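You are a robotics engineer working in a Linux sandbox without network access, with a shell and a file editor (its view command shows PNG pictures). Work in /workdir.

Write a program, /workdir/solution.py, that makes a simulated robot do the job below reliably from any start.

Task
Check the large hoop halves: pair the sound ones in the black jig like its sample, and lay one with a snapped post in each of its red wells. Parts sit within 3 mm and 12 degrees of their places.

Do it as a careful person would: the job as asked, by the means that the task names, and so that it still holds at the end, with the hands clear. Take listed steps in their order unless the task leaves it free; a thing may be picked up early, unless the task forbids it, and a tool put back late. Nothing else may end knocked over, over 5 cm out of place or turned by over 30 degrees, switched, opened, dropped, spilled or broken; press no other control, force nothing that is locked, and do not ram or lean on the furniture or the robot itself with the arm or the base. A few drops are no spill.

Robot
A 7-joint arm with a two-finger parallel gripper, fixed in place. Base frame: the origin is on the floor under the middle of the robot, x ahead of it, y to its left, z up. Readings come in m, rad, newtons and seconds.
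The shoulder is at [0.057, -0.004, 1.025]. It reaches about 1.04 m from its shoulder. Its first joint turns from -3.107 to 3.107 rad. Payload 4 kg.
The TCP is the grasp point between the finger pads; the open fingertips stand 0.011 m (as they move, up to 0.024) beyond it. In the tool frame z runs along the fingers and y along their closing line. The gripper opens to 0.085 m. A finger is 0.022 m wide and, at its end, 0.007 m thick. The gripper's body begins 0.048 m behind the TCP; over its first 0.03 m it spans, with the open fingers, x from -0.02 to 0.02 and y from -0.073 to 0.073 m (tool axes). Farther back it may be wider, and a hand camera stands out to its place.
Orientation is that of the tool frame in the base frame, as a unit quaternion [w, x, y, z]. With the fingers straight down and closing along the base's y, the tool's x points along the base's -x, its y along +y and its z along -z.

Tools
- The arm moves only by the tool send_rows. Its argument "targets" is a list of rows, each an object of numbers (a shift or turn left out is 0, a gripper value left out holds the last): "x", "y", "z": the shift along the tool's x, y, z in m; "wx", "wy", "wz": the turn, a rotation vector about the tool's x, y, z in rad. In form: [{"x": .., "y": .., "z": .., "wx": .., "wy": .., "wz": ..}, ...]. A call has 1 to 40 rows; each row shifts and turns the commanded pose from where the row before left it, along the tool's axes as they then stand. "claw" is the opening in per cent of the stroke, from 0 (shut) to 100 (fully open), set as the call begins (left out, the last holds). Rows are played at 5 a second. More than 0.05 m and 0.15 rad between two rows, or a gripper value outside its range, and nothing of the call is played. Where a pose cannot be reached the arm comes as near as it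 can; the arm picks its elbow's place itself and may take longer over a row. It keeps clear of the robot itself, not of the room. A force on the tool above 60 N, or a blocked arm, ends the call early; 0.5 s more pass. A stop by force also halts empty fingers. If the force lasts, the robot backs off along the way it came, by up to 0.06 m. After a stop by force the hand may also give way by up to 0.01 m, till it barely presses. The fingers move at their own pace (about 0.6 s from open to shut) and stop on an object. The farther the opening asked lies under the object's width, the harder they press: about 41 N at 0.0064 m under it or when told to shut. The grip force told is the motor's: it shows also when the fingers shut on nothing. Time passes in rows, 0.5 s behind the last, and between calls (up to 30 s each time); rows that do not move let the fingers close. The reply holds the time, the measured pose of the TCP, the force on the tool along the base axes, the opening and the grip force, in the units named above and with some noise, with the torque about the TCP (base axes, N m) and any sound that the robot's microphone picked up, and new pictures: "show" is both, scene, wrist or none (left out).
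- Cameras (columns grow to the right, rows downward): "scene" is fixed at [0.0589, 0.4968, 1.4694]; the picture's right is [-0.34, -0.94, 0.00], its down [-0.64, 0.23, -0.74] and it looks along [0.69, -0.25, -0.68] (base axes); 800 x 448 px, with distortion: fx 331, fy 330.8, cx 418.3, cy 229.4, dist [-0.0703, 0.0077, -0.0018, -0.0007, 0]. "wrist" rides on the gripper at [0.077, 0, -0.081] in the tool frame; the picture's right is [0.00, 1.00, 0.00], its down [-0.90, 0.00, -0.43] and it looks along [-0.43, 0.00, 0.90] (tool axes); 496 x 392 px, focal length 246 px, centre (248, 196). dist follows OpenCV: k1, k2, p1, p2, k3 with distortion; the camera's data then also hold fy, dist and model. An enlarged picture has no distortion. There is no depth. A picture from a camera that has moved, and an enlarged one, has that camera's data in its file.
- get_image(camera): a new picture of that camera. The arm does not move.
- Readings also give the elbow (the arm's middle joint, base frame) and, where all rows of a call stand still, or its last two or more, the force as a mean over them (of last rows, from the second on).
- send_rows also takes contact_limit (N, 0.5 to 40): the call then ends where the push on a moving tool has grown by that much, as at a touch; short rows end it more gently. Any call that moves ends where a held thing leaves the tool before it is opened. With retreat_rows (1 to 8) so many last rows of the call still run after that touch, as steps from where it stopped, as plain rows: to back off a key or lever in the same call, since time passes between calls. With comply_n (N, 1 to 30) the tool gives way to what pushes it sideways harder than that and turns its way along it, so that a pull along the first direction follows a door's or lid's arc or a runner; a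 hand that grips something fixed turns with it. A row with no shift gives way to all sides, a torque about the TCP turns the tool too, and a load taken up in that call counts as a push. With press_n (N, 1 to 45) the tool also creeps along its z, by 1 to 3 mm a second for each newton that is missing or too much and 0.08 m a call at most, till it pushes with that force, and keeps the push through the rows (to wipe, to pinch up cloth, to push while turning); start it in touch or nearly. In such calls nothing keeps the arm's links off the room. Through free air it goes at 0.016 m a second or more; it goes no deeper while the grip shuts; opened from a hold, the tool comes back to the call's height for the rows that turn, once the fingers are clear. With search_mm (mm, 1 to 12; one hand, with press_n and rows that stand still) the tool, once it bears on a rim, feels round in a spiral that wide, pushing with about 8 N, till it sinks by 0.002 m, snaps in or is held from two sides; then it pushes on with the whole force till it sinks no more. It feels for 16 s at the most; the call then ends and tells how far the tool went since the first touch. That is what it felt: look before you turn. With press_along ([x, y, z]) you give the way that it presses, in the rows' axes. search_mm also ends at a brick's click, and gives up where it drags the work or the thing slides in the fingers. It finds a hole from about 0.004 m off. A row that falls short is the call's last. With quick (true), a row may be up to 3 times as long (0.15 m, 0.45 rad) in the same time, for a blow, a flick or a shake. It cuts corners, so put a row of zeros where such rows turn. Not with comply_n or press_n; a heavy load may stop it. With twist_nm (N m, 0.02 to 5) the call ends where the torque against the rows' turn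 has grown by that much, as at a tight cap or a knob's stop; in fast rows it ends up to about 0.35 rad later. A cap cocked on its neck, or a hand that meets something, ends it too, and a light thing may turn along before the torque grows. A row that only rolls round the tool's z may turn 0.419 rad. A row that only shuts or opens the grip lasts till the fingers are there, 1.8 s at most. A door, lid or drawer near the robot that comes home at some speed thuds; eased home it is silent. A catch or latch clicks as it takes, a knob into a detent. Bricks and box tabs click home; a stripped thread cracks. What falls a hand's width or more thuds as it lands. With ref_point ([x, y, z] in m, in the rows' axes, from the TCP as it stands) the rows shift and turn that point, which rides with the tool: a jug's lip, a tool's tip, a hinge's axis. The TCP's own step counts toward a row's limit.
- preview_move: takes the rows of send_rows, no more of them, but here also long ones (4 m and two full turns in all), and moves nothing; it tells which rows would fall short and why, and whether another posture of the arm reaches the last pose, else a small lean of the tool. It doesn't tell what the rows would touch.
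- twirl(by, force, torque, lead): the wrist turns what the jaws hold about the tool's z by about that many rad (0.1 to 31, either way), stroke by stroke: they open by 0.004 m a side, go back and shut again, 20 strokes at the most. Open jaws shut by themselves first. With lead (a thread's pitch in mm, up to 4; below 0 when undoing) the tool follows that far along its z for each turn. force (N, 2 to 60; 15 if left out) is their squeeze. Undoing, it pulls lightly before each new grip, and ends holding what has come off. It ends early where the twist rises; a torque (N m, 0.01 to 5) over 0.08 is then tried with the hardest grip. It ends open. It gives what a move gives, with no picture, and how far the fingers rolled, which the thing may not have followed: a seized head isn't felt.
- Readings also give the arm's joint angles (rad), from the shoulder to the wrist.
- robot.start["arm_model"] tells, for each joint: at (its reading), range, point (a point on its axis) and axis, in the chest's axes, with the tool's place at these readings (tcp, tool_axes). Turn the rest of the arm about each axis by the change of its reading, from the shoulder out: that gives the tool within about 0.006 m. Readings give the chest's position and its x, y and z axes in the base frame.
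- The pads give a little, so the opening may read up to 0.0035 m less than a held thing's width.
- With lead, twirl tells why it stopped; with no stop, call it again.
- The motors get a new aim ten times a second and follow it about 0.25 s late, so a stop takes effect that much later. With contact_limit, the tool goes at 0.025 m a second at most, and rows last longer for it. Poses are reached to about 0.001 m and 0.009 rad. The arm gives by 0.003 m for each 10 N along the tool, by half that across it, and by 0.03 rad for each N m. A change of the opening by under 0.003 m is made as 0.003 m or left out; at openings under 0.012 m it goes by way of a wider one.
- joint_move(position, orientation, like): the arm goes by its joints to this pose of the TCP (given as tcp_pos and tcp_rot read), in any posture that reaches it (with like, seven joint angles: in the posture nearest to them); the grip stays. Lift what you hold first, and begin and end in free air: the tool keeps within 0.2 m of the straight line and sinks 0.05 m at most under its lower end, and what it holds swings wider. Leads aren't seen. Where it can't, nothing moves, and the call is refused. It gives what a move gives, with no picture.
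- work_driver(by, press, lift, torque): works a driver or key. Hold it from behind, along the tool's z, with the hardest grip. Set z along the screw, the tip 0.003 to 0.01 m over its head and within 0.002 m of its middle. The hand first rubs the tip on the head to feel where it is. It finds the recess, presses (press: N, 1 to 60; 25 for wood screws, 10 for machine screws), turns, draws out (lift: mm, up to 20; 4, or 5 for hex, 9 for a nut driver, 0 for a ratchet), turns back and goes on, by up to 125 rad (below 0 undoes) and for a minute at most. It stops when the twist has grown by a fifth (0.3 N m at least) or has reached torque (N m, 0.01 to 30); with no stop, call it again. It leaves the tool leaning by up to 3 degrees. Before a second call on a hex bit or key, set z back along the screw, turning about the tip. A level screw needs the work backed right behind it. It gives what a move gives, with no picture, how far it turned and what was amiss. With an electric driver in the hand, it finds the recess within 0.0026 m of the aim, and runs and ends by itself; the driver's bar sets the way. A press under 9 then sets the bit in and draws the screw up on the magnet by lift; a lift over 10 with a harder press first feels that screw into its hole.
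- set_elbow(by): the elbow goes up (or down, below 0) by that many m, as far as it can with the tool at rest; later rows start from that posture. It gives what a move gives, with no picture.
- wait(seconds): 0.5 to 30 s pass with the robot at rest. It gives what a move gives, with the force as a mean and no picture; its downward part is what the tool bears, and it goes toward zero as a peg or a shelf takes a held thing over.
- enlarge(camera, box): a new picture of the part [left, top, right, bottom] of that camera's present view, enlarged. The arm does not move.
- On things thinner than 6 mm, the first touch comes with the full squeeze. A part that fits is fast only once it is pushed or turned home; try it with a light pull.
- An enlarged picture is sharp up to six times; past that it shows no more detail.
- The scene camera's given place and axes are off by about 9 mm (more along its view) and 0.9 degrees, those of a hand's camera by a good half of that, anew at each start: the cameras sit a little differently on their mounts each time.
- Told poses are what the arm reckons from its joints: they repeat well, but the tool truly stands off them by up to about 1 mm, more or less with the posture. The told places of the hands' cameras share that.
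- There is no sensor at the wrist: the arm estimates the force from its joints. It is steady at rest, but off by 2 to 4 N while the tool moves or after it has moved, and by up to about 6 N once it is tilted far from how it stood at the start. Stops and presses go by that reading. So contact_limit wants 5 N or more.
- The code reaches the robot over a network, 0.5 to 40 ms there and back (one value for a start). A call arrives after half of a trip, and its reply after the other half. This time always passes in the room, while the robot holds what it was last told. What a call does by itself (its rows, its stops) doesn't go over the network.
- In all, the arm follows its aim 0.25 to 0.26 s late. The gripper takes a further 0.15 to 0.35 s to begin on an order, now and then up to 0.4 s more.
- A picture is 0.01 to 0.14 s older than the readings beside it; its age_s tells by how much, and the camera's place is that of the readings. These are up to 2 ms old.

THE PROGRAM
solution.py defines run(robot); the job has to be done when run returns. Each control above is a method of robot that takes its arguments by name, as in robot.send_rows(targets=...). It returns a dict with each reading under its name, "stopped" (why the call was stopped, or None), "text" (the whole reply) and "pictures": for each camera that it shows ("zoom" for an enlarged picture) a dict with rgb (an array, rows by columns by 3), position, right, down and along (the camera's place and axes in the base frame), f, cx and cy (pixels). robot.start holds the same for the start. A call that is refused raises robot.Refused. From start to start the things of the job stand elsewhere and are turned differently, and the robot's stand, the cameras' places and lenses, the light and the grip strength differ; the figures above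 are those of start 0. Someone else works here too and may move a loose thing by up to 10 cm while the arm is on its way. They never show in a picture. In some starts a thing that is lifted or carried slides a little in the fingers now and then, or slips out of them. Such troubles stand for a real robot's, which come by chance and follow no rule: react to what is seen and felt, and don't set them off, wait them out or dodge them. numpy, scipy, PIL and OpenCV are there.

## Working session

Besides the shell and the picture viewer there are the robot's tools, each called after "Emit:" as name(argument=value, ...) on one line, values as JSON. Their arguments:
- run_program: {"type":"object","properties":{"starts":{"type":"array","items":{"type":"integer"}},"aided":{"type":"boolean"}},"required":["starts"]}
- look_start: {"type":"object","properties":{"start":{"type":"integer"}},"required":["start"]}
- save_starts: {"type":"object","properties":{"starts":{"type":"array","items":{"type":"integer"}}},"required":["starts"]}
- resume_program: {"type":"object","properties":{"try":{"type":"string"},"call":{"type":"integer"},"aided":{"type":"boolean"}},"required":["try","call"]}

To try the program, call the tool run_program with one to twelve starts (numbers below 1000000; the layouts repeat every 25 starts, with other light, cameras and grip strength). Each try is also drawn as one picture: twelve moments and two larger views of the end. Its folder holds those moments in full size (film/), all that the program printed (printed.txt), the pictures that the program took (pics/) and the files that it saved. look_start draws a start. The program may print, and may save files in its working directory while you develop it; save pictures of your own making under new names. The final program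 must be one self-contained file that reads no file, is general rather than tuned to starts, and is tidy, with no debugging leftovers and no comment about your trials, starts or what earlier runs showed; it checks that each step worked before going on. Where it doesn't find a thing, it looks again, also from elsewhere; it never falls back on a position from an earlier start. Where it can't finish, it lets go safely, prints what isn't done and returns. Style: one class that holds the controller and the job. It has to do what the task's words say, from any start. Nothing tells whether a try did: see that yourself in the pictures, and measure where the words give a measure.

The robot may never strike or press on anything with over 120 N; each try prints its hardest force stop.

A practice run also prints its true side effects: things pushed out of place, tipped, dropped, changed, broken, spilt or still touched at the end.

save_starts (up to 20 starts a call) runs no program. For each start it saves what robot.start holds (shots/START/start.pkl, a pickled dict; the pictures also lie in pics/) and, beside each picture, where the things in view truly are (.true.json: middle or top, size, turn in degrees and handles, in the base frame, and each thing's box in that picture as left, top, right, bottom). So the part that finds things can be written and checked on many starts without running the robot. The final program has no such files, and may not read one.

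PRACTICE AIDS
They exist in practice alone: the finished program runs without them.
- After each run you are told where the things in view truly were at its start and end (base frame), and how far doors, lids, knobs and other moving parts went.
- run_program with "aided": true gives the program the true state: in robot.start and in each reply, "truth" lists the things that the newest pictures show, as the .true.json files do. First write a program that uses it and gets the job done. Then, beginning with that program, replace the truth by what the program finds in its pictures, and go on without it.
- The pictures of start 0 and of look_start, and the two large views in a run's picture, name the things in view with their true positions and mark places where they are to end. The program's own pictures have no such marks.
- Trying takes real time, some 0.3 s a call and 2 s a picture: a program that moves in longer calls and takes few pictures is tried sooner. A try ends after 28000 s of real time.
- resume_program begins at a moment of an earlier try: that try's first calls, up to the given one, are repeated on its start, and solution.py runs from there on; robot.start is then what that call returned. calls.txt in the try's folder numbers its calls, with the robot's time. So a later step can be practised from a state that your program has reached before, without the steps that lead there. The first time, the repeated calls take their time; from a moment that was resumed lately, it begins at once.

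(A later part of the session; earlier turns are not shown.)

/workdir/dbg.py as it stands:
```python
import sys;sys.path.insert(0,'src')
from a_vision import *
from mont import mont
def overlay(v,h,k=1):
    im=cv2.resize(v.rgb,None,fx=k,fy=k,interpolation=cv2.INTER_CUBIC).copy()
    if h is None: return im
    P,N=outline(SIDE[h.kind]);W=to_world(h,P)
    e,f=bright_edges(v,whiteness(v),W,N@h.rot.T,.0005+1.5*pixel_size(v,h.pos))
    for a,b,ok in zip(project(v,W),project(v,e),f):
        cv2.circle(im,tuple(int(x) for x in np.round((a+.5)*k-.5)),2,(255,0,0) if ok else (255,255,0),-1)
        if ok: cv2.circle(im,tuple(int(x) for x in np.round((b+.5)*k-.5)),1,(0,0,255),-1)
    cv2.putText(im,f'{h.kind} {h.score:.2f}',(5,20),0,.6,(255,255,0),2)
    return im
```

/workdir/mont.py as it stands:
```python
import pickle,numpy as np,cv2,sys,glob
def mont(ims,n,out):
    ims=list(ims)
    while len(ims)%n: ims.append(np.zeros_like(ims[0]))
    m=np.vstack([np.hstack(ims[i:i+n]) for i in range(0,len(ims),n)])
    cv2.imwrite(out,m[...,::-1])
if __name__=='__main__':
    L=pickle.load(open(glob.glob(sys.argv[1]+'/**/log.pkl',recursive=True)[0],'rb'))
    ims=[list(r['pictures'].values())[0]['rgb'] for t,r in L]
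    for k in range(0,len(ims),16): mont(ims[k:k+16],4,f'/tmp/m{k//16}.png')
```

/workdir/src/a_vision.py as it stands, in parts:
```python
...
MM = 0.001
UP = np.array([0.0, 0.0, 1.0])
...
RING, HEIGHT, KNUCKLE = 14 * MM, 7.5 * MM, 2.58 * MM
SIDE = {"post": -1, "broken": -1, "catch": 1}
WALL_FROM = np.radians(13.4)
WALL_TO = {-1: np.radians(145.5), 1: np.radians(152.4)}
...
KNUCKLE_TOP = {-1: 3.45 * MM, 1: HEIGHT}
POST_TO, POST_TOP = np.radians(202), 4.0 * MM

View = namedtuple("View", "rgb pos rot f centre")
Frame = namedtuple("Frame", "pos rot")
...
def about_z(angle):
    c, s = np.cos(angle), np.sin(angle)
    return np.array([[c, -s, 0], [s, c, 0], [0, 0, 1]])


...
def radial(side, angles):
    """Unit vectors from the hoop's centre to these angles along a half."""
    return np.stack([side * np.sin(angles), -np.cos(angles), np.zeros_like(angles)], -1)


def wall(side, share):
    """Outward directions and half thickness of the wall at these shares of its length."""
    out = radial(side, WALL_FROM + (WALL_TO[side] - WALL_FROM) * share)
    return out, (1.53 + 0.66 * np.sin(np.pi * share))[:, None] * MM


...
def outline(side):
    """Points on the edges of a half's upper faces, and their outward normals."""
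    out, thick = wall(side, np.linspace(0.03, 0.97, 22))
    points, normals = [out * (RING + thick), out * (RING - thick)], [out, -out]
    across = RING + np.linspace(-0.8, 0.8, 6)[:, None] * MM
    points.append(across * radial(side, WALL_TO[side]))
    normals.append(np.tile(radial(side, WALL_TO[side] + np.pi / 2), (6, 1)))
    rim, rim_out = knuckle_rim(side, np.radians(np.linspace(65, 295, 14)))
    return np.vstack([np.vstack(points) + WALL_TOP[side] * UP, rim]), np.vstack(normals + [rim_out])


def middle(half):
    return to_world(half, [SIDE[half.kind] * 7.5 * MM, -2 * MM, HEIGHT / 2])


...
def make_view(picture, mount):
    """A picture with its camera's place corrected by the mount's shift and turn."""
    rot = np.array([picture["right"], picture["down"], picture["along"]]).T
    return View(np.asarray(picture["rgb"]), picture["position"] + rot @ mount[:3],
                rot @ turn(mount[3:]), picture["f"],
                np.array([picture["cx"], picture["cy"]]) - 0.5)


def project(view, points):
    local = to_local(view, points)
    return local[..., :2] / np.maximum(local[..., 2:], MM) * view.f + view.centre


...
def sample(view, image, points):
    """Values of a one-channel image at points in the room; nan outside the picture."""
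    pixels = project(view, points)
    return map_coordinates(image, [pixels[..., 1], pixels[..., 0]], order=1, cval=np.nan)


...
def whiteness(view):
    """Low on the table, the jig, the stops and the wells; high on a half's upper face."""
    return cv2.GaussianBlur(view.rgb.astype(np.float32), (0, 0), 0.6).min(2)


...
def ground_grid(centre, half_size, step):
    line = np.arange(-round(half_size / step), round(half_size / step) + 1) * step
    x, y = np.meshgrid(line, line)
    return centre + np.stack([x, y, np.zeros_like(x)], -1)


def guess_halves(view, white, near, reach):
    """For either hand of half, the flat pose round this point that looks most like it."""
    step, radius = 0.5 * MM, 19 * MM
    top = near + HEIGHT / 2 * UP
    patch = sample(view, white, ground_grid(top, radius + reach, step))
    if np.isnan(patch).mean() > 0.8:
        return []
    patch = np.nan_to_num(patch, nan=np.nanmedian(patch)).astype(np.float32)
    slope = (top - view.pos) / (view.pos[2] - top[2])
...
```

View /tmp/m.png

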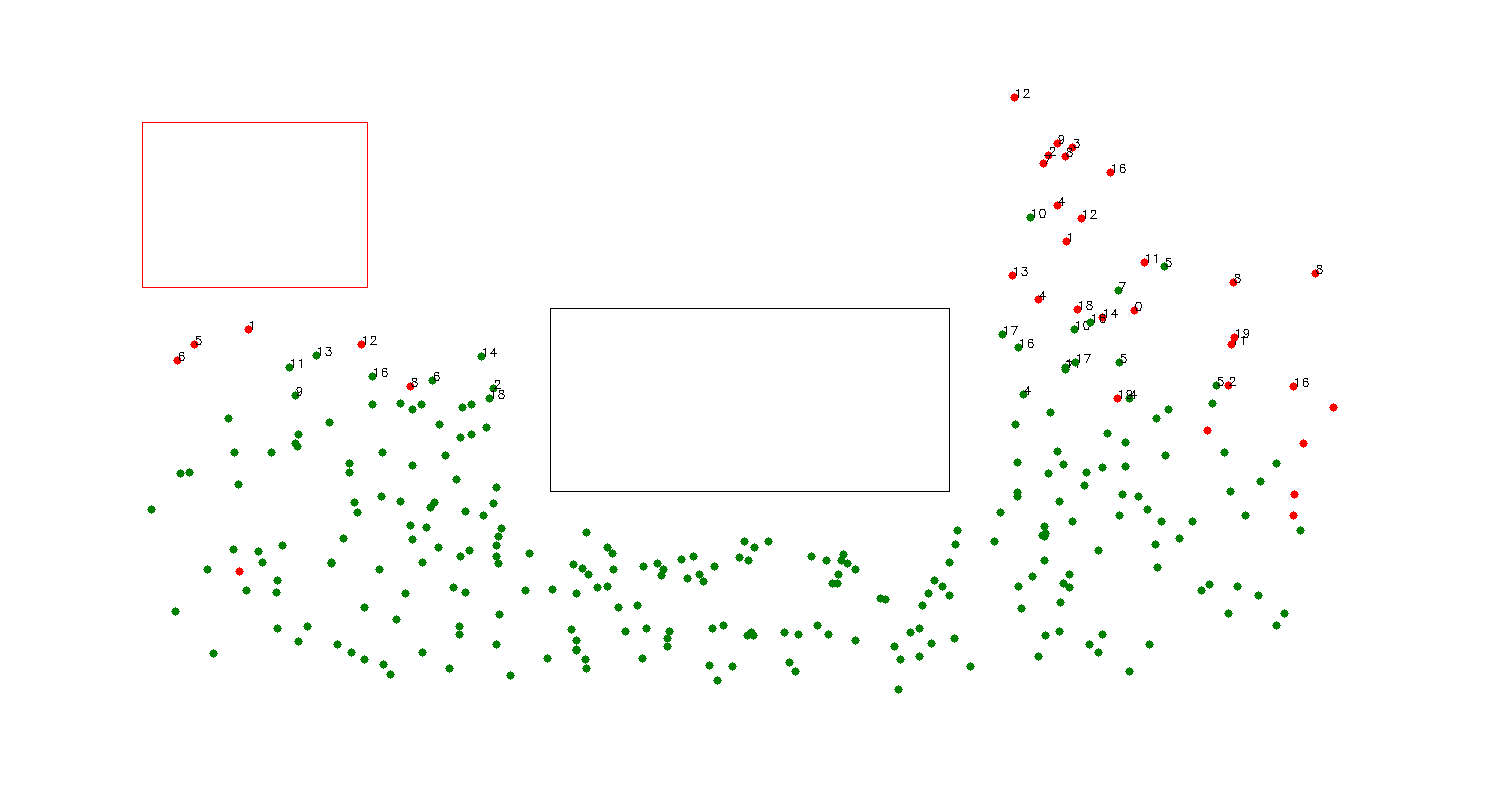

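View /tmp/o.png

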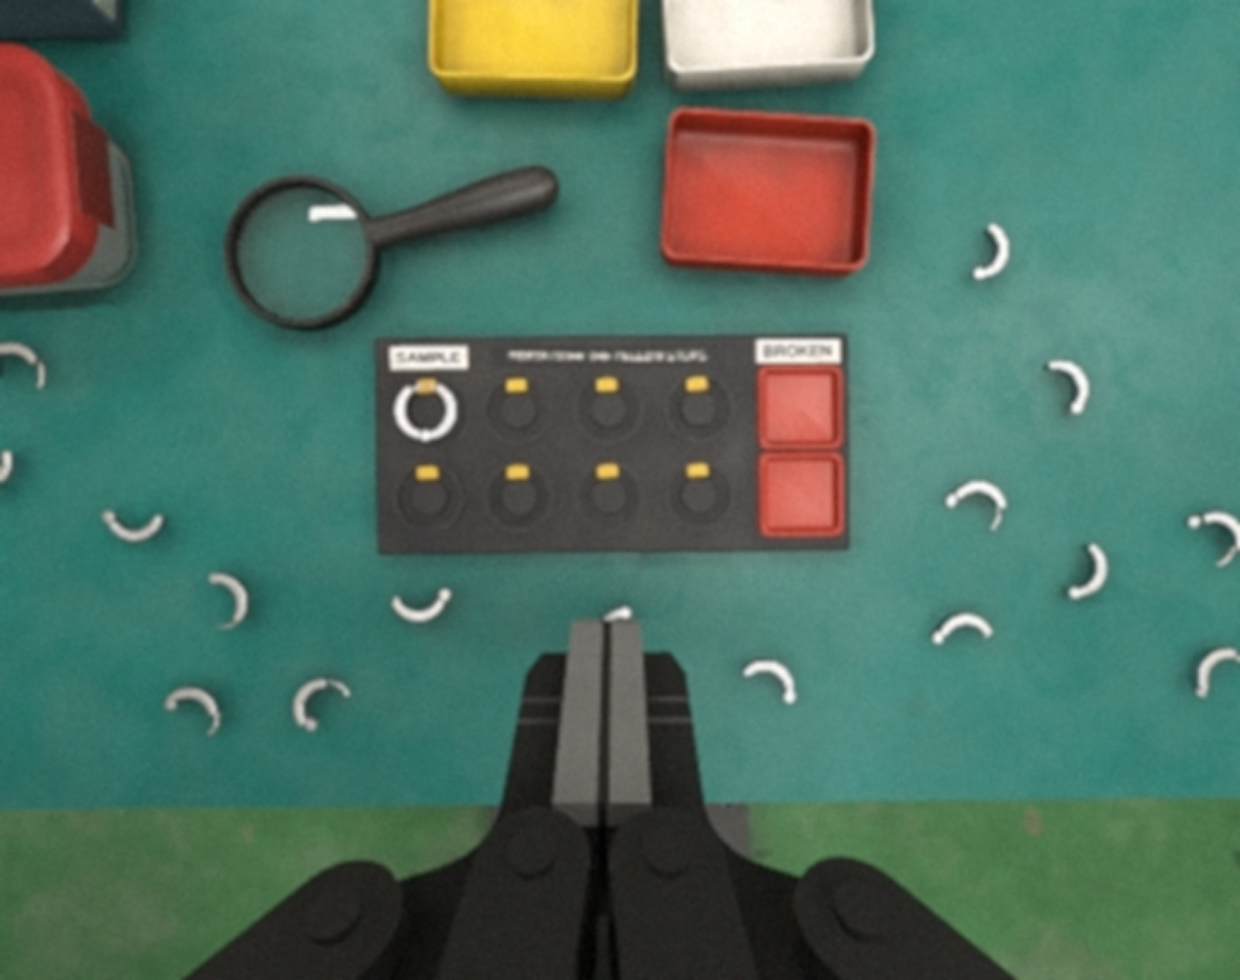

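```bash
cd /workdir && python3 - <<'E'
import pickle,json,glob,numpy as np
np.set_printoptions(precision=3,suppress=True,linewidth=200)
for s in range(20):
    d=pickle.load(open(f'shots/{s}/start.pkl','rb'))
    c=d['pictures']['scene'];p=np.array(c['position']);a=np.array(c['along']);hit=p+a*(0.76-p[2])/a[2]
    T=[t for f in glob.glob(f'shots/{s}/pics/*.true.json') for t in (lambda d:d if isinstance(d,list) else d['things'])(json.load(open(f)))]
    j=[t for t in T if 'jig' in t['name']][0]
    am=d['arm_model']
    print(s,np.array(d['tcp_pos']),np.array(d['tcp_rot']),'hit',hit[:2],'jig',j['centre'][:2],np.array(d['joint angles']),d['chest position'])
    if s==15: print([t for t in T if 'half' not in t['name']])
print(am);print(d.keys());print(d['pictures']['wrist'].keys())
E
cat runs/006_start1/printed.txt | tail -n 90
```

```text
0 [ 0.355 -0.365  1.042] [0. 0. 1. 0.] hit [0.785 0.238] jig [0.675, -0.05] [-0.618  0.403  0.424  1.389 -0.166  1.382 -2.1  ] [-0.0001, -0.0, 1.025]
1 [ 0.497 -0.141  1.039] [ 0.001 -0.001  1.     0.   ] hit [ 0.502 -0.175] jig [0.675, 0.0] [ 0.199  0.431  0.792  1.442 -0.307  1.395 -2.539] [-0.0, -0.0002, 1.0247]
2 [ 0.363 -0.382  1.022] [0.001 0.001 1.    0.   ] hit [ 1.546 -0.014] jig [0.675, -0.05] [-0.614  0.463  0.464  1.372 -0.208  1.354 -2.063] [0.0001, 0.0001, 1.0246]
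3 [ 0.432 -0.329  1.053] [0. 0. 1. 0.] hit [ 0.464 -0.1  ] jig [0.725, -0.05] [-0.557  0.457  0.286  1.251 -0.126  1.45  -2.313] [0.0001, 0.0002, 1.0248]
4 [0.479 0.327 1.012] [0. 0. 1. 0.] hit [0.646 0.018] jig [0.675, -0.05] [ 0.578  0.565 -0.152  1.203  0.082  1.379  2.421] [-0.0, 0.0001, 1.0249]
5 [0.46  0.246 1.074] [-0.001  0.     1.     0.001] hit [0.898 0.787] jig [0.625, 0.3] [ 0.316  0.408 -0.368  1.281  0.143  1.478  2.471] [0.0002, 0.0, 1.0249]
6 [0.437 0.14  1.039] [ 0.    -0.003  1.    -0.001] hit [ 1.275 -0.64 ] jig [0.725, 0.0] [-0.379  0.422 -1.07   1.581  0.377  1.365  2.414] [-0.0001, 0.0, 1.025]
7 [-0.017  0.43   1.044] [0.    0.    1.    0.001] hit [0.086 0.123] jig [0.371, 0.513] [ 1.611  0.326 -0.188  1.48   0.061  1.34   1.339] [0.0, -0.0001, 1.0249]
8 [0.436 0.146 1.073] [0.001 0.    1.    0.   ] hit [0.437 0.3  ] jig [0.725, 0.05] [-0.377  0.408 -1.101  1.492  0.365  1.464  2.41 ] [-0.0, 0.0001, 1.0249]
9 [ 0.465 -0.103  1.068] [-0.001  0.     1.     0.   ] hit [1.577 0.598] jig [0.675, 0.05] [ 0.176  0.279  0.581  1.497 -0.154  1.412 -2.73 ] [0.0002, -0.0001, 1.0249]
10 [ 0.442 -0.126  1.103] [-0.002 -0.002  1.    -0.003] hit [0.684 0.685] jig [0.575, 0.15] [-0.03   0.215  0.372  1.443 -0.072  1.497 -2.738] [-0.0, -0.0001, 1.0247]
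11 [0.551 0.011 1.002] [0. 0. 1. 0.] hit [1.158 0.258] jig [0.675, -0.05] [-0.595  0.78  -1.255  1.363  0.735  1.503  2.536] [0.0001, 0.0003, 1.0248]
12 [0.339 0.31  1.009] [ 0.    -0.001  1.     0.001] hit [0.385 0.107] jig [0.675, 0.05] [ 0.84   0.295  0.007  1.63  -0.002  1.216  2.311] [0.0002, -0.0, 1.0249]
13 [0.423 0.039 1.079] [0.001 0.    1.    0.   ] hit [-0.007  0.154] jig [0.675, -0.05] [-0.871  0.494 -1.508  1.583  0.496  1.529  2.491] [-0.0, -0.0001, 1.0247]
14 [ 0.396 -0.224  1.095] [-0.001  0.     1.     0.001] hit [ 0.546 -0.322] jig [0.725, -0.05] [-0.232  0.225  0.469  1.463 -0.101  1.48  -2.442] [0.0001, 0.0001, 1.0248]
15 [0.481 0.26  0.999] [0. 0. 1. 0.] hit [ 1.035 -0.521] jig [0.625, -0.1] [ 0.339  0.506 -0.349  1.372  0.173  1.293  2.447] [-0.0001, 0.0, 1.0247]
[{'name': 'black pairing jig', 'centre': [0.625, -0.1, 0.767], 'size': [0.266, 0.122, 0.014], 'yaw': -90.0, 'tilt': 0, 'foot_top_z': [0.76, 0.774], 'box': [0, 203, 107, 270]}, {'name': 'lid', 'centre': [0.755, 0.23, 0.811], 'size': [0.15, 0.11, 0.017], 'yaw': 94.0, 'tilt': 0, 'foot_top_z': [0.803, 0.82], 'box': [176, 294, 275, 352]}, {'name': 'packing box', 'centre': [0.755, 0.23, 0.786], 'size': [0.142, 0.102, 0.053], 'yaw': 94.0, 'tilt': 0, 'foot_top_z': [0.76, 0.813], 'box': [189, 281, 266, 297]}, {'name': 'magnifying glass', 'centre': [0.745, 0.02, 0.769], 'size': [0.19, 0.083, 0.018], 'yaw': 105.0, 'tilt': 0, 'foot_top_z': [0.76, 0.778], 'handles': [[0.757, -0.026, 0.769]], 'box': [56, 274, 161, 314]}, {'name': 'black pairing jig', 'centre': [0.625, -0.1, 0.767], 'size': [0.266, 0.122, 0.014], 'yaw': -90.0, 'tilt': 0, 'foot_top_z': [0.76, 0.774], 'box': [227, 289, 329, 326]}, {'name': 'lid', 'centre': [0.755, 0.23, 0.811], 'size': [0.15, 0.11, 0.017], 'yaw': 94.0, 'tilt': 0, 'foot_top_z':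 [0.803, 0.82], 'box': [164, 250, 221, 280]}, {'name': 'packing box', 'centre': [0.755, 0.23, 0.786], 'size': [0.142, 0.102, 0.053], 'yaw': 94.0, 'tilt': 0, 'foot_top_z': [0.76, 0.813], 'box': [174, 264, 221, 285]}, {'name': 'magnifying glass', 'centre': [0.745, 0.02, 0.769], 'size': [0.19, 0.083, 0.018], 'yaw': 105.0, 'tilt': 0, 'foot_top_z': [0.76, 0.778], 'handles': [[0.757, -0.026, 0.769]], 'box': [227, 267, 287, 290]}]
16 [0.363 0.248 1.075] [0. 0. 1. 0.] hit [0.271 0.106] jig [0.675, 0.0] [ 0.459  0.209 -0.279  1.538  0.059  1.401  2.398] [-0.0, 0.0001, 1.0248]
17 [ 0.541 -0.053  1.006] [ 0.001 -0.001  1.    -0.001] hit [ 0.811 -0.439] jig [0.675, 0.0] [ 0.365  0.517  0.78   1.429 -0.365  1.342 -2.709] [-0.0, 0.0001, 1.0248]
18 [ 0.489 -0.139  1.019] [ 0.    -0.001  1.     0.   ] hit [1.352 0.121] jig [0.725, -0.1] [ 0.223  0.431  0.812  1.517 -0.318  1.332 -2.522] [0.0001, 0.0002, 1.0247]
19 [ 0.476 -0.262  1.014] [ 0.001 -0.001  1.     0.   ] hit [1.189 0.234] jig [0.725, -0.05] [-0.251  0.483  0.508  1.377 -0.236  1.34  -2.377] [0.0001, -0.0001, 1.0248]
{'at': [-0.25115, 0.48293, 0.50824, 1.37689, -0.23492, 1.34006, -2.37679], 'range': [[-3.05433, 3.05433], [-2.19911, 2.19911], [-3.05433, 3.05433], [0.03491, 2.53073], [-3.05433, 3.05433], [-2.04204, 2.04204], [-3.05433, 3.05433]], 'point': [[0.06, 0.0, -0.1284], [0.0587, -0.0052, 0.0], [0.1517, -0.0357, 0.1863], [0.2504, -0.0552, 0.3712], [0.401, -0.1909, 0.3224], [0.4756, -0.2621, 0.2983], [0.476, -0.2621, 0.1309]], 'axis': [[0.0, 0.0, 1.0], [0.2486, 0.9686, 0.0], [-0.4497, 0.1154, -0.8857], [0.6346, 0.739, -0.2259], [-0.7034, 0.6735, 0.2273], [0.6917, 0.7222, 0.0007], [-0.0015, 0.0005, 1.0]], 'slides': [False, False, False, False, False, False, False], 'tcp': [0.4762, -0.2621, -0.0112], 'tool_axes': [[-1.0, -0.001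, -0.0015], [-0.001, 1.0, -0.0005], [0.0015, -0.0005, -1.0]]}
dict_keys(['stopped', 'text', 't', 'tcp_pos', 'tcp_rot', 'wrist_force', 'ft_torque', 'gripper_width', 'finger_force', 'joint angles', 'elbow', 'chest position', 'chest axes', 'pictures', 'arm_model'])
dict_keys(['position', 'right', 'down', 'along', 'f', 'cx', 'cy', 'age_s', 'rgb'])
PART catch [ 0.5667 -0.0064  0.76  ] -269.47233135150583 0.96875 {'name': 'beaded catch half', 'centre': [0.568, 0.001, 0.764], 'size': [0.019, 0.03, 0.008], 'yaw': 90.0, 'tilt': 0, 'foot_top_z': [0.76, 0.768]} 0.03123069551313453
down 41.3 [567.7  -3.2 763.8] [ 1.327 -0.003  0.002] [-2.2, 0.1, 1.1] 0.0393 0.0 [-0.119, 0.784, -0.182, 1.611, 0.188, 0.766, 1.178] []
[568.1  -3.1 763.6]
shut 42.8 [567.7  -3.2 764. ] [ 1.327 -0.003  0.002] [-2.6, 0.1, 1.0] 0.0312 29.5 [-0.119, 0.784, -0.182, 1.611, 0.188, 0.766, 1.178] []
shut flat [ 0.36 -0.12 -0.  ] -0.5 0.765625 loose [-0.69 -0.16  1.14] [ 1.5 -0.3] 0.890625 {'name': 'beaded catch half', 'centre': [0.568, 0.001, 0.764], 'size': [0.019, 0.03, 0.008], 'yaw': 90.0, 'tilt': 0, 'foot_top_z': [0.76, 0.768]}
lift 43.8 [568.6  -3.5 785.9] [ 1.327  0.001 -0.006] [-0.4, -0.8, 0.8] 0.0312 29.0 [-0.127, 0.744, -0.194, 1.604, 0.182, 0.806, 1.185] []
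lift flat [-0.07 -0.26 -0.  ] -0.0 0.78125 loose [-1.14 -0.3   1.15] [ 1.6 -0. ] 0.90625 {'name': 'beaded catch half', 'centre': [0.569, 0.001, 0.786], 'size': [0.019, 0.03, 0.008], 'yaw': 90.0, 'tilt': 1, 'foot_top_z': [0.782, 0.79]}
over 49.6 [643.5  49.3 778.3] [-1.815 -0.003 -0.   ] [-1.6, 0.1, 0.3] 0.0312 29.0 [0.391, 0.949, 0.621, 1.304, -0.572, 1.065, -1.51] []
over flat [ 0.13  0.51 -0.  ] 0.5 0.625 loose [-0.82  0.2   0.6 ] [3.9 0.7] 0.71875 {'name': 'beaded catch half', 'centre': [0.644, 0.045, 0.779], 'size': [0.019, 0.03, 0.008], 'yaw': -90.0, 'tilt': 0, 'foot_top_z': [0.775, 0.783]}
   err [-0.45  0.02 -0.31] [-0.18  0.01 -0.12]
   err [ 0.28  0.08 -0.11] [0.16 0.01 0.05]
settled 51.7 [645.2  49.7 774.5] [-1.825 -0.002  0.001] [-1.4, 0.4, 1.2] 0.0312 28.9 [0.389, 0.958, 0.62, 1.299, -0.578, 1.063, -1.518] []
in 53.0 [645.8  49.7 773.5] [-1.822 -0.003 -0.   ] [-1.9, -0.6, 6.2] 0.0312 29.3 [0.387, 0.96, 0.618, 1.295, -0.578, 1.063, -1.517] []
[645.   49.6 770. ]
in flat [ 0.1   0.15 -0.  ] -0.8 0.640625 loose [-1.17  0.08  1.4 ] [1.8 0.2] 0.78125 {'name': 'beaded catch half', 'centre': [0.646, 0.046, 0.774], 'size': [0.019, 0.03, 0.008], 'yaw': -91.0, 'tilt': 0, 'foot_top_z': [0.77, 0.778]}
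open 55.0 [645.7  49.6 773.6] [-1.825 -0.002  0.001] [-0.8, -0.3, 1.1] 0.0359 0.0 [0.389, 0.96, 0.62, 1.297, -0.578, 1.063, -1.518] []
AFTER [-0.23 -0.74 -0.  ] 3.039628893936031 0.890625 {'name': 'beaded catch half', 'centre': [0.644, 0.046, 0.77], 'size': [0.019, 0.03, 0.008], 'yaw': -87.0, 'tilt': 0, 'foot_top_z': [0.766, 0.774]} 

PART post [0.5876 0.2212 0.76  ] -255.1692664906585 0.890625 {'name': 'post half', 'centre': [0.59, 0.216, 0.764], 'size': [0.021, 0.031, 0.008], 'yaw': 105.0, 'tilt': 0, 'foot_top_z': [0.76, 0.768]} 0.030756599614963385
down 61.0 [590.6 217.6 761.4] [-0.992  0.    -0.004] [0.0, -0.9, 2.7] 0.0387 0.1 [0.604, 0.916, 0.408, 1.354, -0.394, 0.956, -1.098] []
[590.4 217.8 761.6]
shut 62.7 [590.9 217.6 763.4] [-0.992 -0.     0.   ] [0.8, -0.3, 4.5] 0.0283 17.2 [0.604, 0.911, 0.408, 1.36, -0.396, 0.953, -1.096] []
shut flat [-0.04 -1.34  0.  ] -3.7 0.703125 loose [-0.02 -1.5  -0.66] [ 4.1 -1.5] 0.734375 {'name': 'post half', 'centre': [0.592, 0.217, 0.765], 'size': [0.021, 0.031, 0.008], 'yaw': 104.0, 'tilt': 3, 'foot_top_z': [0.76, 0.769]}
lift 63.7 [590.6 218.  783.1] [-0.999  0.002  0.001] [-0.5, 0.2, 0.3] 0.0283 16.7 [0.609, 0.88, 0.421, 1.351, -0.386, 0.99, -1.114] []
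lift flat [-0.24  0.16 -0.  ] -0.1 0.703125 loose [-0.13  0.06 -0.69] [ 3.8 -2.6] 0.71875 {'name': 'post half', 'centre': [0.591, 0.217, 0.785], 'size': [0.021, 0.031, 0.008], 'yaw': 104.0, 'tilt': 2, 'foot_top_z': [0.78, 0.789]}
over 69.2 [693.3  56.9 775.1] [ 1.962 -0.005 -0.003] [0.6, -1.5, 1.3] 0.0283 17.5 [-0.037, 1.026, -0.298, 1.033, 0.288, 1.115, 1.71] []
over flat [ 0.13 -0.45 -0.  ] 0.3 0.734375 loose [ 0.28 -0.48 -0.35] [ 1.3 -0.9] 0.765625 {'name': 'post half', 'centre': [0.693, 0.058, 0.777], 'size': [0.021, 0.031, 0.008], 'yaw': -87.0, 'tilt': 3, 'foot_top_z': [0.772, 0.781]}
   err [-0.34 -0.04 -0.2 ] [-0.14 -0.02 -0.08]
settled 70.2 [693.1  56.8 772.8] [ 1.953 -0.003 -0.002] [0.2, -0.4, 1.4] 0.0283 16.5 [-0.035, 1.03, -0.297, 1.035, 0.286, 1.112, 1.702] []
in 71.3 [693.3  56.9 771. ] [ 1.951 -0.003 -0.002] [-0.8, -0.4, 0.7] 0.0283 17.0 [-0.035, 1.031, -0.297, 1.035, 0.288, 1.108, 1.702] []
[693.4  56.9 769.4]
in flat [0.03 0.27 0.  ] 0.1 0.703125 loose [-0.19  0.25  0.1 ] [ 1.5 -1.1] 0.765625 {'name': 'post half', 'centre': [0.693, 0.058, 0.772], 'size': [0.021, 0.031, 0.008], 'yaw': -87.0, 'tilt': 3, 'foot_top_z': [0.768, 0.777]}
open 72.9 [693.3  56.9 771. ] [ 1.953 -0.003 -0.002] [-0.8, -0.6, 0.8] 0.0364 0.0 [-0.035, 1.031, -0.297, 1.035, 0.288, 1.108, 1.702] []
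AFTER [ 0.65  0.62 -0.  ] 1.0533566482034802 0.9375 {'name': 'post half', 'centre': [0.694, 0.057, 0.77], 'size': [0.021, 0.031, 0.008], 'yaw': -89.0, 'tilt': 0, 'foot_top_z': [0.766, 0.774]} 

PART catch [ 0.536  -0.0839  0.76  ] -14.130089448626075 1.0 {'name': 'beaded catch half', 'centre': [0.543, -0.087, 0.764], 'size': [0.019, 0.03, 0.008], 'yaw': -14.0, 'tilt': 0, 'foot_top_z': [0.76, 0.768]} 0.03123069551313453
down 81.5 [538.8 -85.7 763.5] [-0.499 -0.003 -0.003] [-1.5, -0.8, -0.1] 0.0393 0.0 [0.037, 0.754, 0.337, 1.705, -0.335, 0.745, -0.033] []
[538.8 -86.  763.6]
shut 83.0 [538.8 -86.3 764. ] [-0.499 -0.003 -0.003] [-1.8, -0.6, 0.6] 0.0312 32.3 [0.035, 0.752, 0.337, 1.703, -0.335, 0.747, -0.033] []
shut flat [-0.16  0.58  0.  ] 0.5 0.703125 loose [-1.21  0.58  1.04] [2.1 0. ] 0.8125 {'name': 'beaded catch half', 'centre': [0.542, -0.087, 0.764], 'size': [0.019, 0.03, 0.008], 'yaw': -14.0, 'tilt': 0, 'foot_top_z': [0.76, 0.768]}
lift 83.9 [538.5 -86.  786.1] [-0.499 -0.003 -0.003] [0.8, -1.0, 0.7] 0.0312 32.0 [0.044, 0.714, 0.351, 1.691, -0.318, 0.798, -0.047] []
lift flat [-0.01  0.54  0.  ] 0.3 0.703125 loose [-1.12  0.57  1.06] [ 2.3 -0. ] 0.8125 {'name': 'beaded catch half', 'centre': [0.542, -0.087, 0.786], 'size': [0.019, 0.03, 0.008], 'yaw': -14.0, 'tilt': 0, 'foot_top_z': [0.782, 0.79]}
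over 87.1 [693.9  49.1 778.7] [-1.832 -0.     0.003] [-1.1, -0.1, 1.9] 0.0312 31.8 [0.36, 1.068, 0.695, 1.052, -0.641, 1.216, -1.557] []
over flat [ 0.12 -0.27  0.  ] -0.3 0.671875 loose [-1.82 -0.43  2.11] [2.6 2.2] 0.78125 {'name': 'beaded catch half', 'centre': [0.694, 0.046, 0.779], 'size': [0.019, 0.03, 0.008], 'yaw': -90.0, 'tilt': 0, 'foot_top_z': [0.775, 0.783]}
   err [ 0.22 -0.25 -0.02] [ 0.09 -0.1  -0.01]
settled 88.1 [693.1  48.8 774.6] [-1.832 -0.     0.   ] [0.3, -1.2, 0.9] 0.0312 31.8 [0.36, 1.07, 0.693, 1.059, -0.642, 1.208, -1.553] []
in 89.4 [693.3  48.8 770.2] [-1.832 -0.     0.003] [-0.6, 0.4, 2.3] 0.0312 31.7 [0.358, 1.077, 0.689, 1.063, -0.646, 1.199, -1.552] []
[692.9  49.1 770. ]
in flat [ 0.33  0.17 -0.  ] 0.6 0.640625 loose [-0.38 -0.19  0.2 ] [4.6 0.5] 0.78125 {'name': 'beaded catch half', 'centre': [0.693, 0.045, 0.77], 'size': [0.019, 0.03, 0.008], 'yaw': -90.0, 'tilt': 0, 'foot_top_z': [0.766, 0.774]}
open 91.2 [693.2  48.8 770.3] [-1.832 -0.     0.003] [-0.4, 0.4, 2.4] 0.0359 0.1 [0.358, 1.077, 0.689, 1.063, -0.646, 1.199, -1.552] []
AFTER [ 0.22  0.74 -0.  ] 0.1539286752720383 0.875 {'name': 'beaded catch half', 'centre': [0.693, 0.045, 0.77], 'size': [0.019, 0.03, 0.008], 'yaw': -90.0, 'tilt': 0, 'foot_top_z': [0.766, 0.774]} 

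PART post [0.5238 0.2376 0.76  ] -206.06285273081807 0.90625 {'name': 'post half', 'centre': [0.529, 0.236, 0.764], 'size': [0.021, 0.031, 0.008], 'yaw': 154.0, 'tilt': 0, 'foot_top_z': [0.76, 0.768]} 0.030756599614963385
down 98.9 [528.  237.  760.9] [-0.14  -0.002 -0.002] [-2.0, -0.8, 2.7] 0.0387 0.1 [0.62, 0.812, 0.257, 1.559, -0.258, 0.808, -0.4] []
[528.2 237.5 761.6]
shut 100.6 [528.7 237.  763.2] [-0.14  -0.     0.004] [-1.9, -2.3, 3.4] 0.0283 19.3 [0.614, 0.806, 0.255, 1.56, -0.258, 0.808, -0.396] []
shut flat [-0.01 -0.62  0.  ] -3.7 0.609375 loose [-0.51 -0.47  0.54] [ 1.1 -3. ] 0.78125 {'name': 'post half', 'centre': [0.53, 0.237, 0.765], 'size': [0.021, 0.031, 0.008], 'yaw': 154.0, 'tilt': 4, 'foot_top_z': [0.76, 0.77]}
lift 101.6 [528.6 237.4 783.8] [-0.14  -0.002  0.002] [-0.7, 0.3, -0.3] 0.0283 19.5 [0.621, 0.773, 0.264, 1.545, -0.246, 0.857, -0.407] []
lift flat [-0.16  0.15  0.  ] 0.3 0.625 loose [-0.85  0.27  0.78] [ 1.1 -2.5] 0.75 {'name': 'post half', 'centre': [0.53, 0.237, 0.786], 'size': [0.021, 0.031, 0.008], 'yaw': 154.0, 'tilt': 4, 'foot_top_z': [0.78, 0.791]}
over 105.7 [645.8 -43.1 774.1] [ 1.946 -0.004  0.002] [-2.2, 0.3, 1.3] 0.0283 19.5 [-0.223, 0.925, -0.297, 1.271, 0.288, 0.988, 1.826] []
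over flat [ 0.04 -0.47  0.  ] -0.0 0.6875 loose [ 0.23 -0.4  -0.27] [ 0.5 -2.3] 0.796875 {'name': 'post half', 'centre': [0.646, -0.042, 0.776], 'size': [0.021, 0.031, 0.008], 'yaw': -86.0, 'tilt': 4, 'foot_top_z': [0.771, 0.781]}
   err [ 0.26  0.03 -0.41] [ 0.1   0.01 -0.16]
settled 106.7 [645.9 -43.1 772.4] [1.953 0.003 0.002] [-1.0, 1.2, 1.2] 0.0283 19.5 [-0.229, 0.93, -0.302, 1.265, 0.286, 0.99, 1.836] []
in 107.8 [645.3 -43.7 770.2] [1.953 0.003 0.002] [0.3, 0.1, 0.2] 0.0283 19.4 [-0.229, 0.932, -0.3, 1.271, 0.286, 0.983, 1.836] []
[645.7 -43.2 769.2]
in flat [-0.02  0.14 -0.  ] -0.3 0.6875 loose [ 0.06  0.2  -0.16] [ 0.7 -2.6] 0.796875 {'name': 'post half', 'centre': [0.645, -0.043, 0.772], 'size': [0.021, 0.031, 0.008], 'yaw': -86.0, 'tilt': 4, 'foot_top_z': [0.767, 0.777]}
open 109.4 [645.4 -43.6 770.3] [1.953 0.003 0.002] [0.0, -0.4, 0.7] 0.0351 0.0 [-0.229, 0.932, -0.3, 1.271, 0.288, 0.983, 1.836] []
AFTER [0.33 0.43 0.  ] 2.662688794909243 0.9375 {'name': 'post half', 'centre': [0.645, -0.043, 0.77], 'size': [0.021, 0.031, 0.008], 'yaw': -87.0, 'tilt': 0, 'foot_top_z': [0.766, 0.774]} 

PART catch [ 0.6032 -0.2589  0.76  ] -97.33942159445694 1.0 {'name': 'beaded catch half', 'centre': [0.602, -0.265, 0.764], 'size': [0.019, 0.03, 0.008], 'yaw': -97.0, 'tilt': 0, 'foot_top_z': [0.76, 0.768]} 0.03123069551313453
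down 120.1 [ 601.3 -262.2  763.8] [-1.955  0.001  0.002] [-0.6, -0.6, 2.0] 0.0385 0.1 [-0.162, 0.998, 0.607, 1.237, -0.578, 1.075, -1.133] []
[ 601.5 -261.9  763.6]
shut 121.6 [ 601.3 -262.2  763.8] [-1.955  0.001  0.002] [-0.8, -0.7, 2.2] 0.0312 28.3 [-0.162, 0.998, 0.607, 1.237, -0.578, 1.075, -1.133] []
shut flat [ 0.22  0.5  -0.  ] 0.2 0.703125 loose [-0.66  0.28  0.6 ] [ 3.6 -0.1] 0.796875 {'name': 'beaded catch half', 'centre': [0.601, -0.265, 0.764], 'size': [0.019, 0.03, 0.008], 'yaw': -97.0, 'tilt': 0, 'foot_top_z': [0.76, 0.768]}
lift 122.6 [ 601.1 -261.4  786.2] [-1.955  0.001  0.002] [-0.4, 0.5, 0.1] 0.0312 28.6 [-0.159, 0.967, 0.62, 1.225, -0.56, 1.115, -1.145] []
lift flat [ 0.24 -0.27  0.  ] 0.0 0.671875 loose [-0.5  -0.54  0.32] [4.2 0.5] 0.765625 {'name': 'beaded catch half', 'centre': [0.601, -0.265, 0.786], 'size': [0.019, 0.03, 0.008], 'yaw': -97.0, 'tilt': 0, 'foot_top_z': [0.782, 0.79]}
over 124.8 [644.6 -50.4 779.8] [-1.826 -0.004 -0.002] [-0.7, -0.4, 2.6] 0.0312 28.1 [0.213, 0.949, 0.611, 1.292, -0.564, 1.073, -1.358] []
over flat [-0.44 -0.03  0.  ] 0.2 0.640625 loose [-1.91 -0.1   1.58] [2.4 0.3] 0.765625 {'name': 'beaded catch half', 'centre': [0.645, -0.054, 0.78], 'size': [0.019, 0.03, 0.008], 'yaw': -90.0, 'tilt': 0, 'foot_top_z': [0.776, 0.784]}
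   err [-0.38 -0.56  0.3 ] [-0.15 -0.23  0.12]
   err [0.02 1.04 0.3 ] [ 0.1   0.34 -0.01]
   err [-0.54 -0.37  0.  ] [-0.11 -0.32 -0.07]
   err [ 0.36  0.13 -0.2 ] [ 0.2   0.11 -0.04]
   err [0.26 0.13 0.1 ] [-0.03 -0.01  0.07]
settled 130.2 [645.  -51.  774.5] [-1.832  0.004  0.002] [-0.2, -1.3, 0.3] 0.0312 27.9 [0.218, 0.956, 0.613, 1.299, -0.564, 1.058, -1.365] []
in 131.5 [645.4 -51.2 773.4] [-1.832  0.004  0.002] [-2.4, -0.4, 7.3] 0.0312 27.7 [0.216, 0.958, 0.611, 1.295, -0.565, 1.058, -1.365] []
[644.8 -51.1 769.8]
in flat [-0.02 -0.05  0.  ] -0.2 0.671875 loose [-1.34 -0.07  1.34] [2.7 0.1] 0.8125 {'name': 'beaded catch half', 'centre': [0.646, -0.054, 0.774], 'size': [0.019, 0.03, 0.008], 'yaw': -90.0, 'tilt': 0, 'foot_top_z': [0.77, 0.778]}
open 133.5 [645.4 -51.2 773.5] [-1.832  0.004  0.002] [-0.8, -1.0, 0.8] 0.0359 0.1 [0.216, 0.958, 0.611, 1.297, -0.564, 1.058, -1.367] []
AFTER [ 0.07  0.85 -0.  ] -8.363775149693065 0.46875 {'name': 'beaded catch half', 'centre': [0.646, -0.055, 0.772], 'size': [0.019, 0.03, 0.008], 'yaw': -89.0, 'tilt': 15, 'foot_top_z': [0.765, 0.779]} 
```

```bash
cd /workdir && python3 - <<'E'
import re
s=open('src/a_vision.py').read()
s=s.replace('''    across = RING + np.linspace(-0.8, 0.8, 6)[:, None] * MM
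    points.append(across * radial(side, WALL_TO[side]))
    normals.append(np.tile(radial(side, WALL_TO[side] + np.pi / 2), (6, 1)))
''','''    across = RING + np.linspace(-0.8, 0.8, 6)[:, None] * MM
    for end, facing in [(WALL_TO[side], 1)] + [(WALL_FROM, -1)] * (side < 0):
        points.append(across * radial(side, end))
        normals.append(np.tile(radial(side, end + facing * np.pi / 2), (6, 1)))
''')
s=s.replace('''def guess_halves(''','''def spot_arcs(view, centre, half_size):
    """The middles of the bright arcs of a half's size in a square of the table."""
    step, radius = 1.25 * MM, 16
    grid = ground_grid(centre + HEIGHT * UP, half_size + radius * step, step)
    patch = np.nan_to_num(sample(view, whiteness(view), grid)).astype(np.float32)
    out, thick = wall(1, np.linspace(0, 1, 16))
    shape = np.vstack([out * (RING + thick), (out * (RING - thick))[::-1]]) - MIDDLE
    likeness, contrast = 0, 0
    for yaw in np.radians(np.arange(0, 360, 15)):
        mask = np.zeros((2 * radius + 1, 2 * radius + 1), np.uint8)
        corners = ((shape @ about_z(yaw).T)[:, :2] / step + radius) * 16
        cv2.fillPoly(mask, [np.round(corners).astype(np.int32)], 1, shift=4)
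        halo = cv2.dilate(mask, None, iterations=3) - mask
        inner, outer, power = (cv2.filter2D(image, -1, (part / part.sum()).astype(np.float32))
                               for image, part in ((patch, mask), (patch, halo), (patch ** 2, halo)))
        unrest = np.sqrt(np.maximum(power - outer ** 2, 0))
        likeness = np.maximum(likeness, (inner - outer) / (unrest + 12))
    inside = np.s_[radius:-radius, radius:-radius]
    peaks = (likeness > 1.0) & (likeness == cv2.dilate(likeness, np.ones((21, 21))))
    return grid[inside][peaks[inside]] - HEIGHT / 2 * UP, likeness[inside][peaks[inside]]


def guess_halves(''')
s=s.replace('''POST_TO, POST_TOP = np.radians(202), 4.0 * MM
''','''POST_TO, POST_TOP = np.radians(202), 4.0 * MM
MIDDLE = np.array([7.5 * MM, -2 * MM, HEIGHT / 2])
''')
s=s.replace('''[SIDE[half.kind] * 7.5 * MM, -2 * MM, HEIGHT / 2])''','''MIDDLE * [SIDE[half.kind], 1, 1])''')
open('src/a_vision.py','w').write(s)
E
cat > t4.py <<'E'
import pickle,json,time
from dbg import *
def load(f):
    d=json.load(open(f[:-4]+'.json'));d['rgb']=cv2.imread(f)[...,::-1].copy();return d
print(json.load(open('runs/007_start1/pics/001_wrist.json')))
ims=[]
P=[(load('runs/007_start1/pics/001_wrist.png'),np.array([.0029,-.0056,.0201,.0019,.0007,.0015]))]+[(pickle.load(open(f'shots/{s}/start.pkl','rb'))['pictures']['wrist'],np.zeros(6)) for s in (0,4,5,9,10,11,15,17)]
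for p,m in P:
    v=make_view(p,m);c=np.r_[v.pos[:2],.76]
    t=time.time();pts,sc=spot_arcs(v,c,.3);print(time.time()-t,np.sort(sc).round(1))
    im=v.rgb.copy()
    for u,k in zip(project(v,pts),sc): cv2.putText(im,f'{k:.1f}',tuple(u.astype(int)),0,.4,(255,255,0))
    ims.append(im)
mont(ims,3,'/tmp/m.png')
E
python3 t4.py
```

```text
{'position': [0.6454, -0.0003, 1.1296], 'right': [-0.0041, -1.0, 0.001], 'down': [-1.0, 0.0041, 0.0074], 'along': [-0.0074, -0.001, -1.0], 'f': 245.7, 'cx': 248.0, 'cy': 196.0, 'age_s': 0.028}
0.7655594348907471 [1.  1.1 1.2 1.2 1.7 2.  2.  2.1 2.1 2.1 2.1 2.2 2.2 2.2 2.2 2.2 2.3 2.3]
0.7906274795532227 [1.2 1.8 1.9 2.  2. ]
0.7644317150115967 [1.3 2.  2.3 2.3 2.3 2.4 2.5]
0.7439370155334473 [1.1 1.5 1.6 1.6 1.7 1.7 1.7 1.8 1.8 1.8 1.9 1.9 1.9 2.1]
0.733262300491333 [2.3 2.4 2.4 2.5 2.5 2.6 2.8 2.8]
0.7470598220825195 [1.8 1.8 1.8 1.8 1.9 2.2 2.2]
0.7334880828857422 [1.  1.1 1.1 1.1 1.2 1.3 1.5 2.  2.1 2.2 2.3 2.3 2.4 2.4 2.4 2.5 2.6 2.7
 2.8 3.1]
0.7329795360565186 [1.8 1.8 2.  2.1 2.1 2.2 2.3]
0.7439672946929932 [1.1 1.3 1.7 2.  2.2 2.4 2.4 2.4 2.5 2.5 2.5 2.7 2.7]
```

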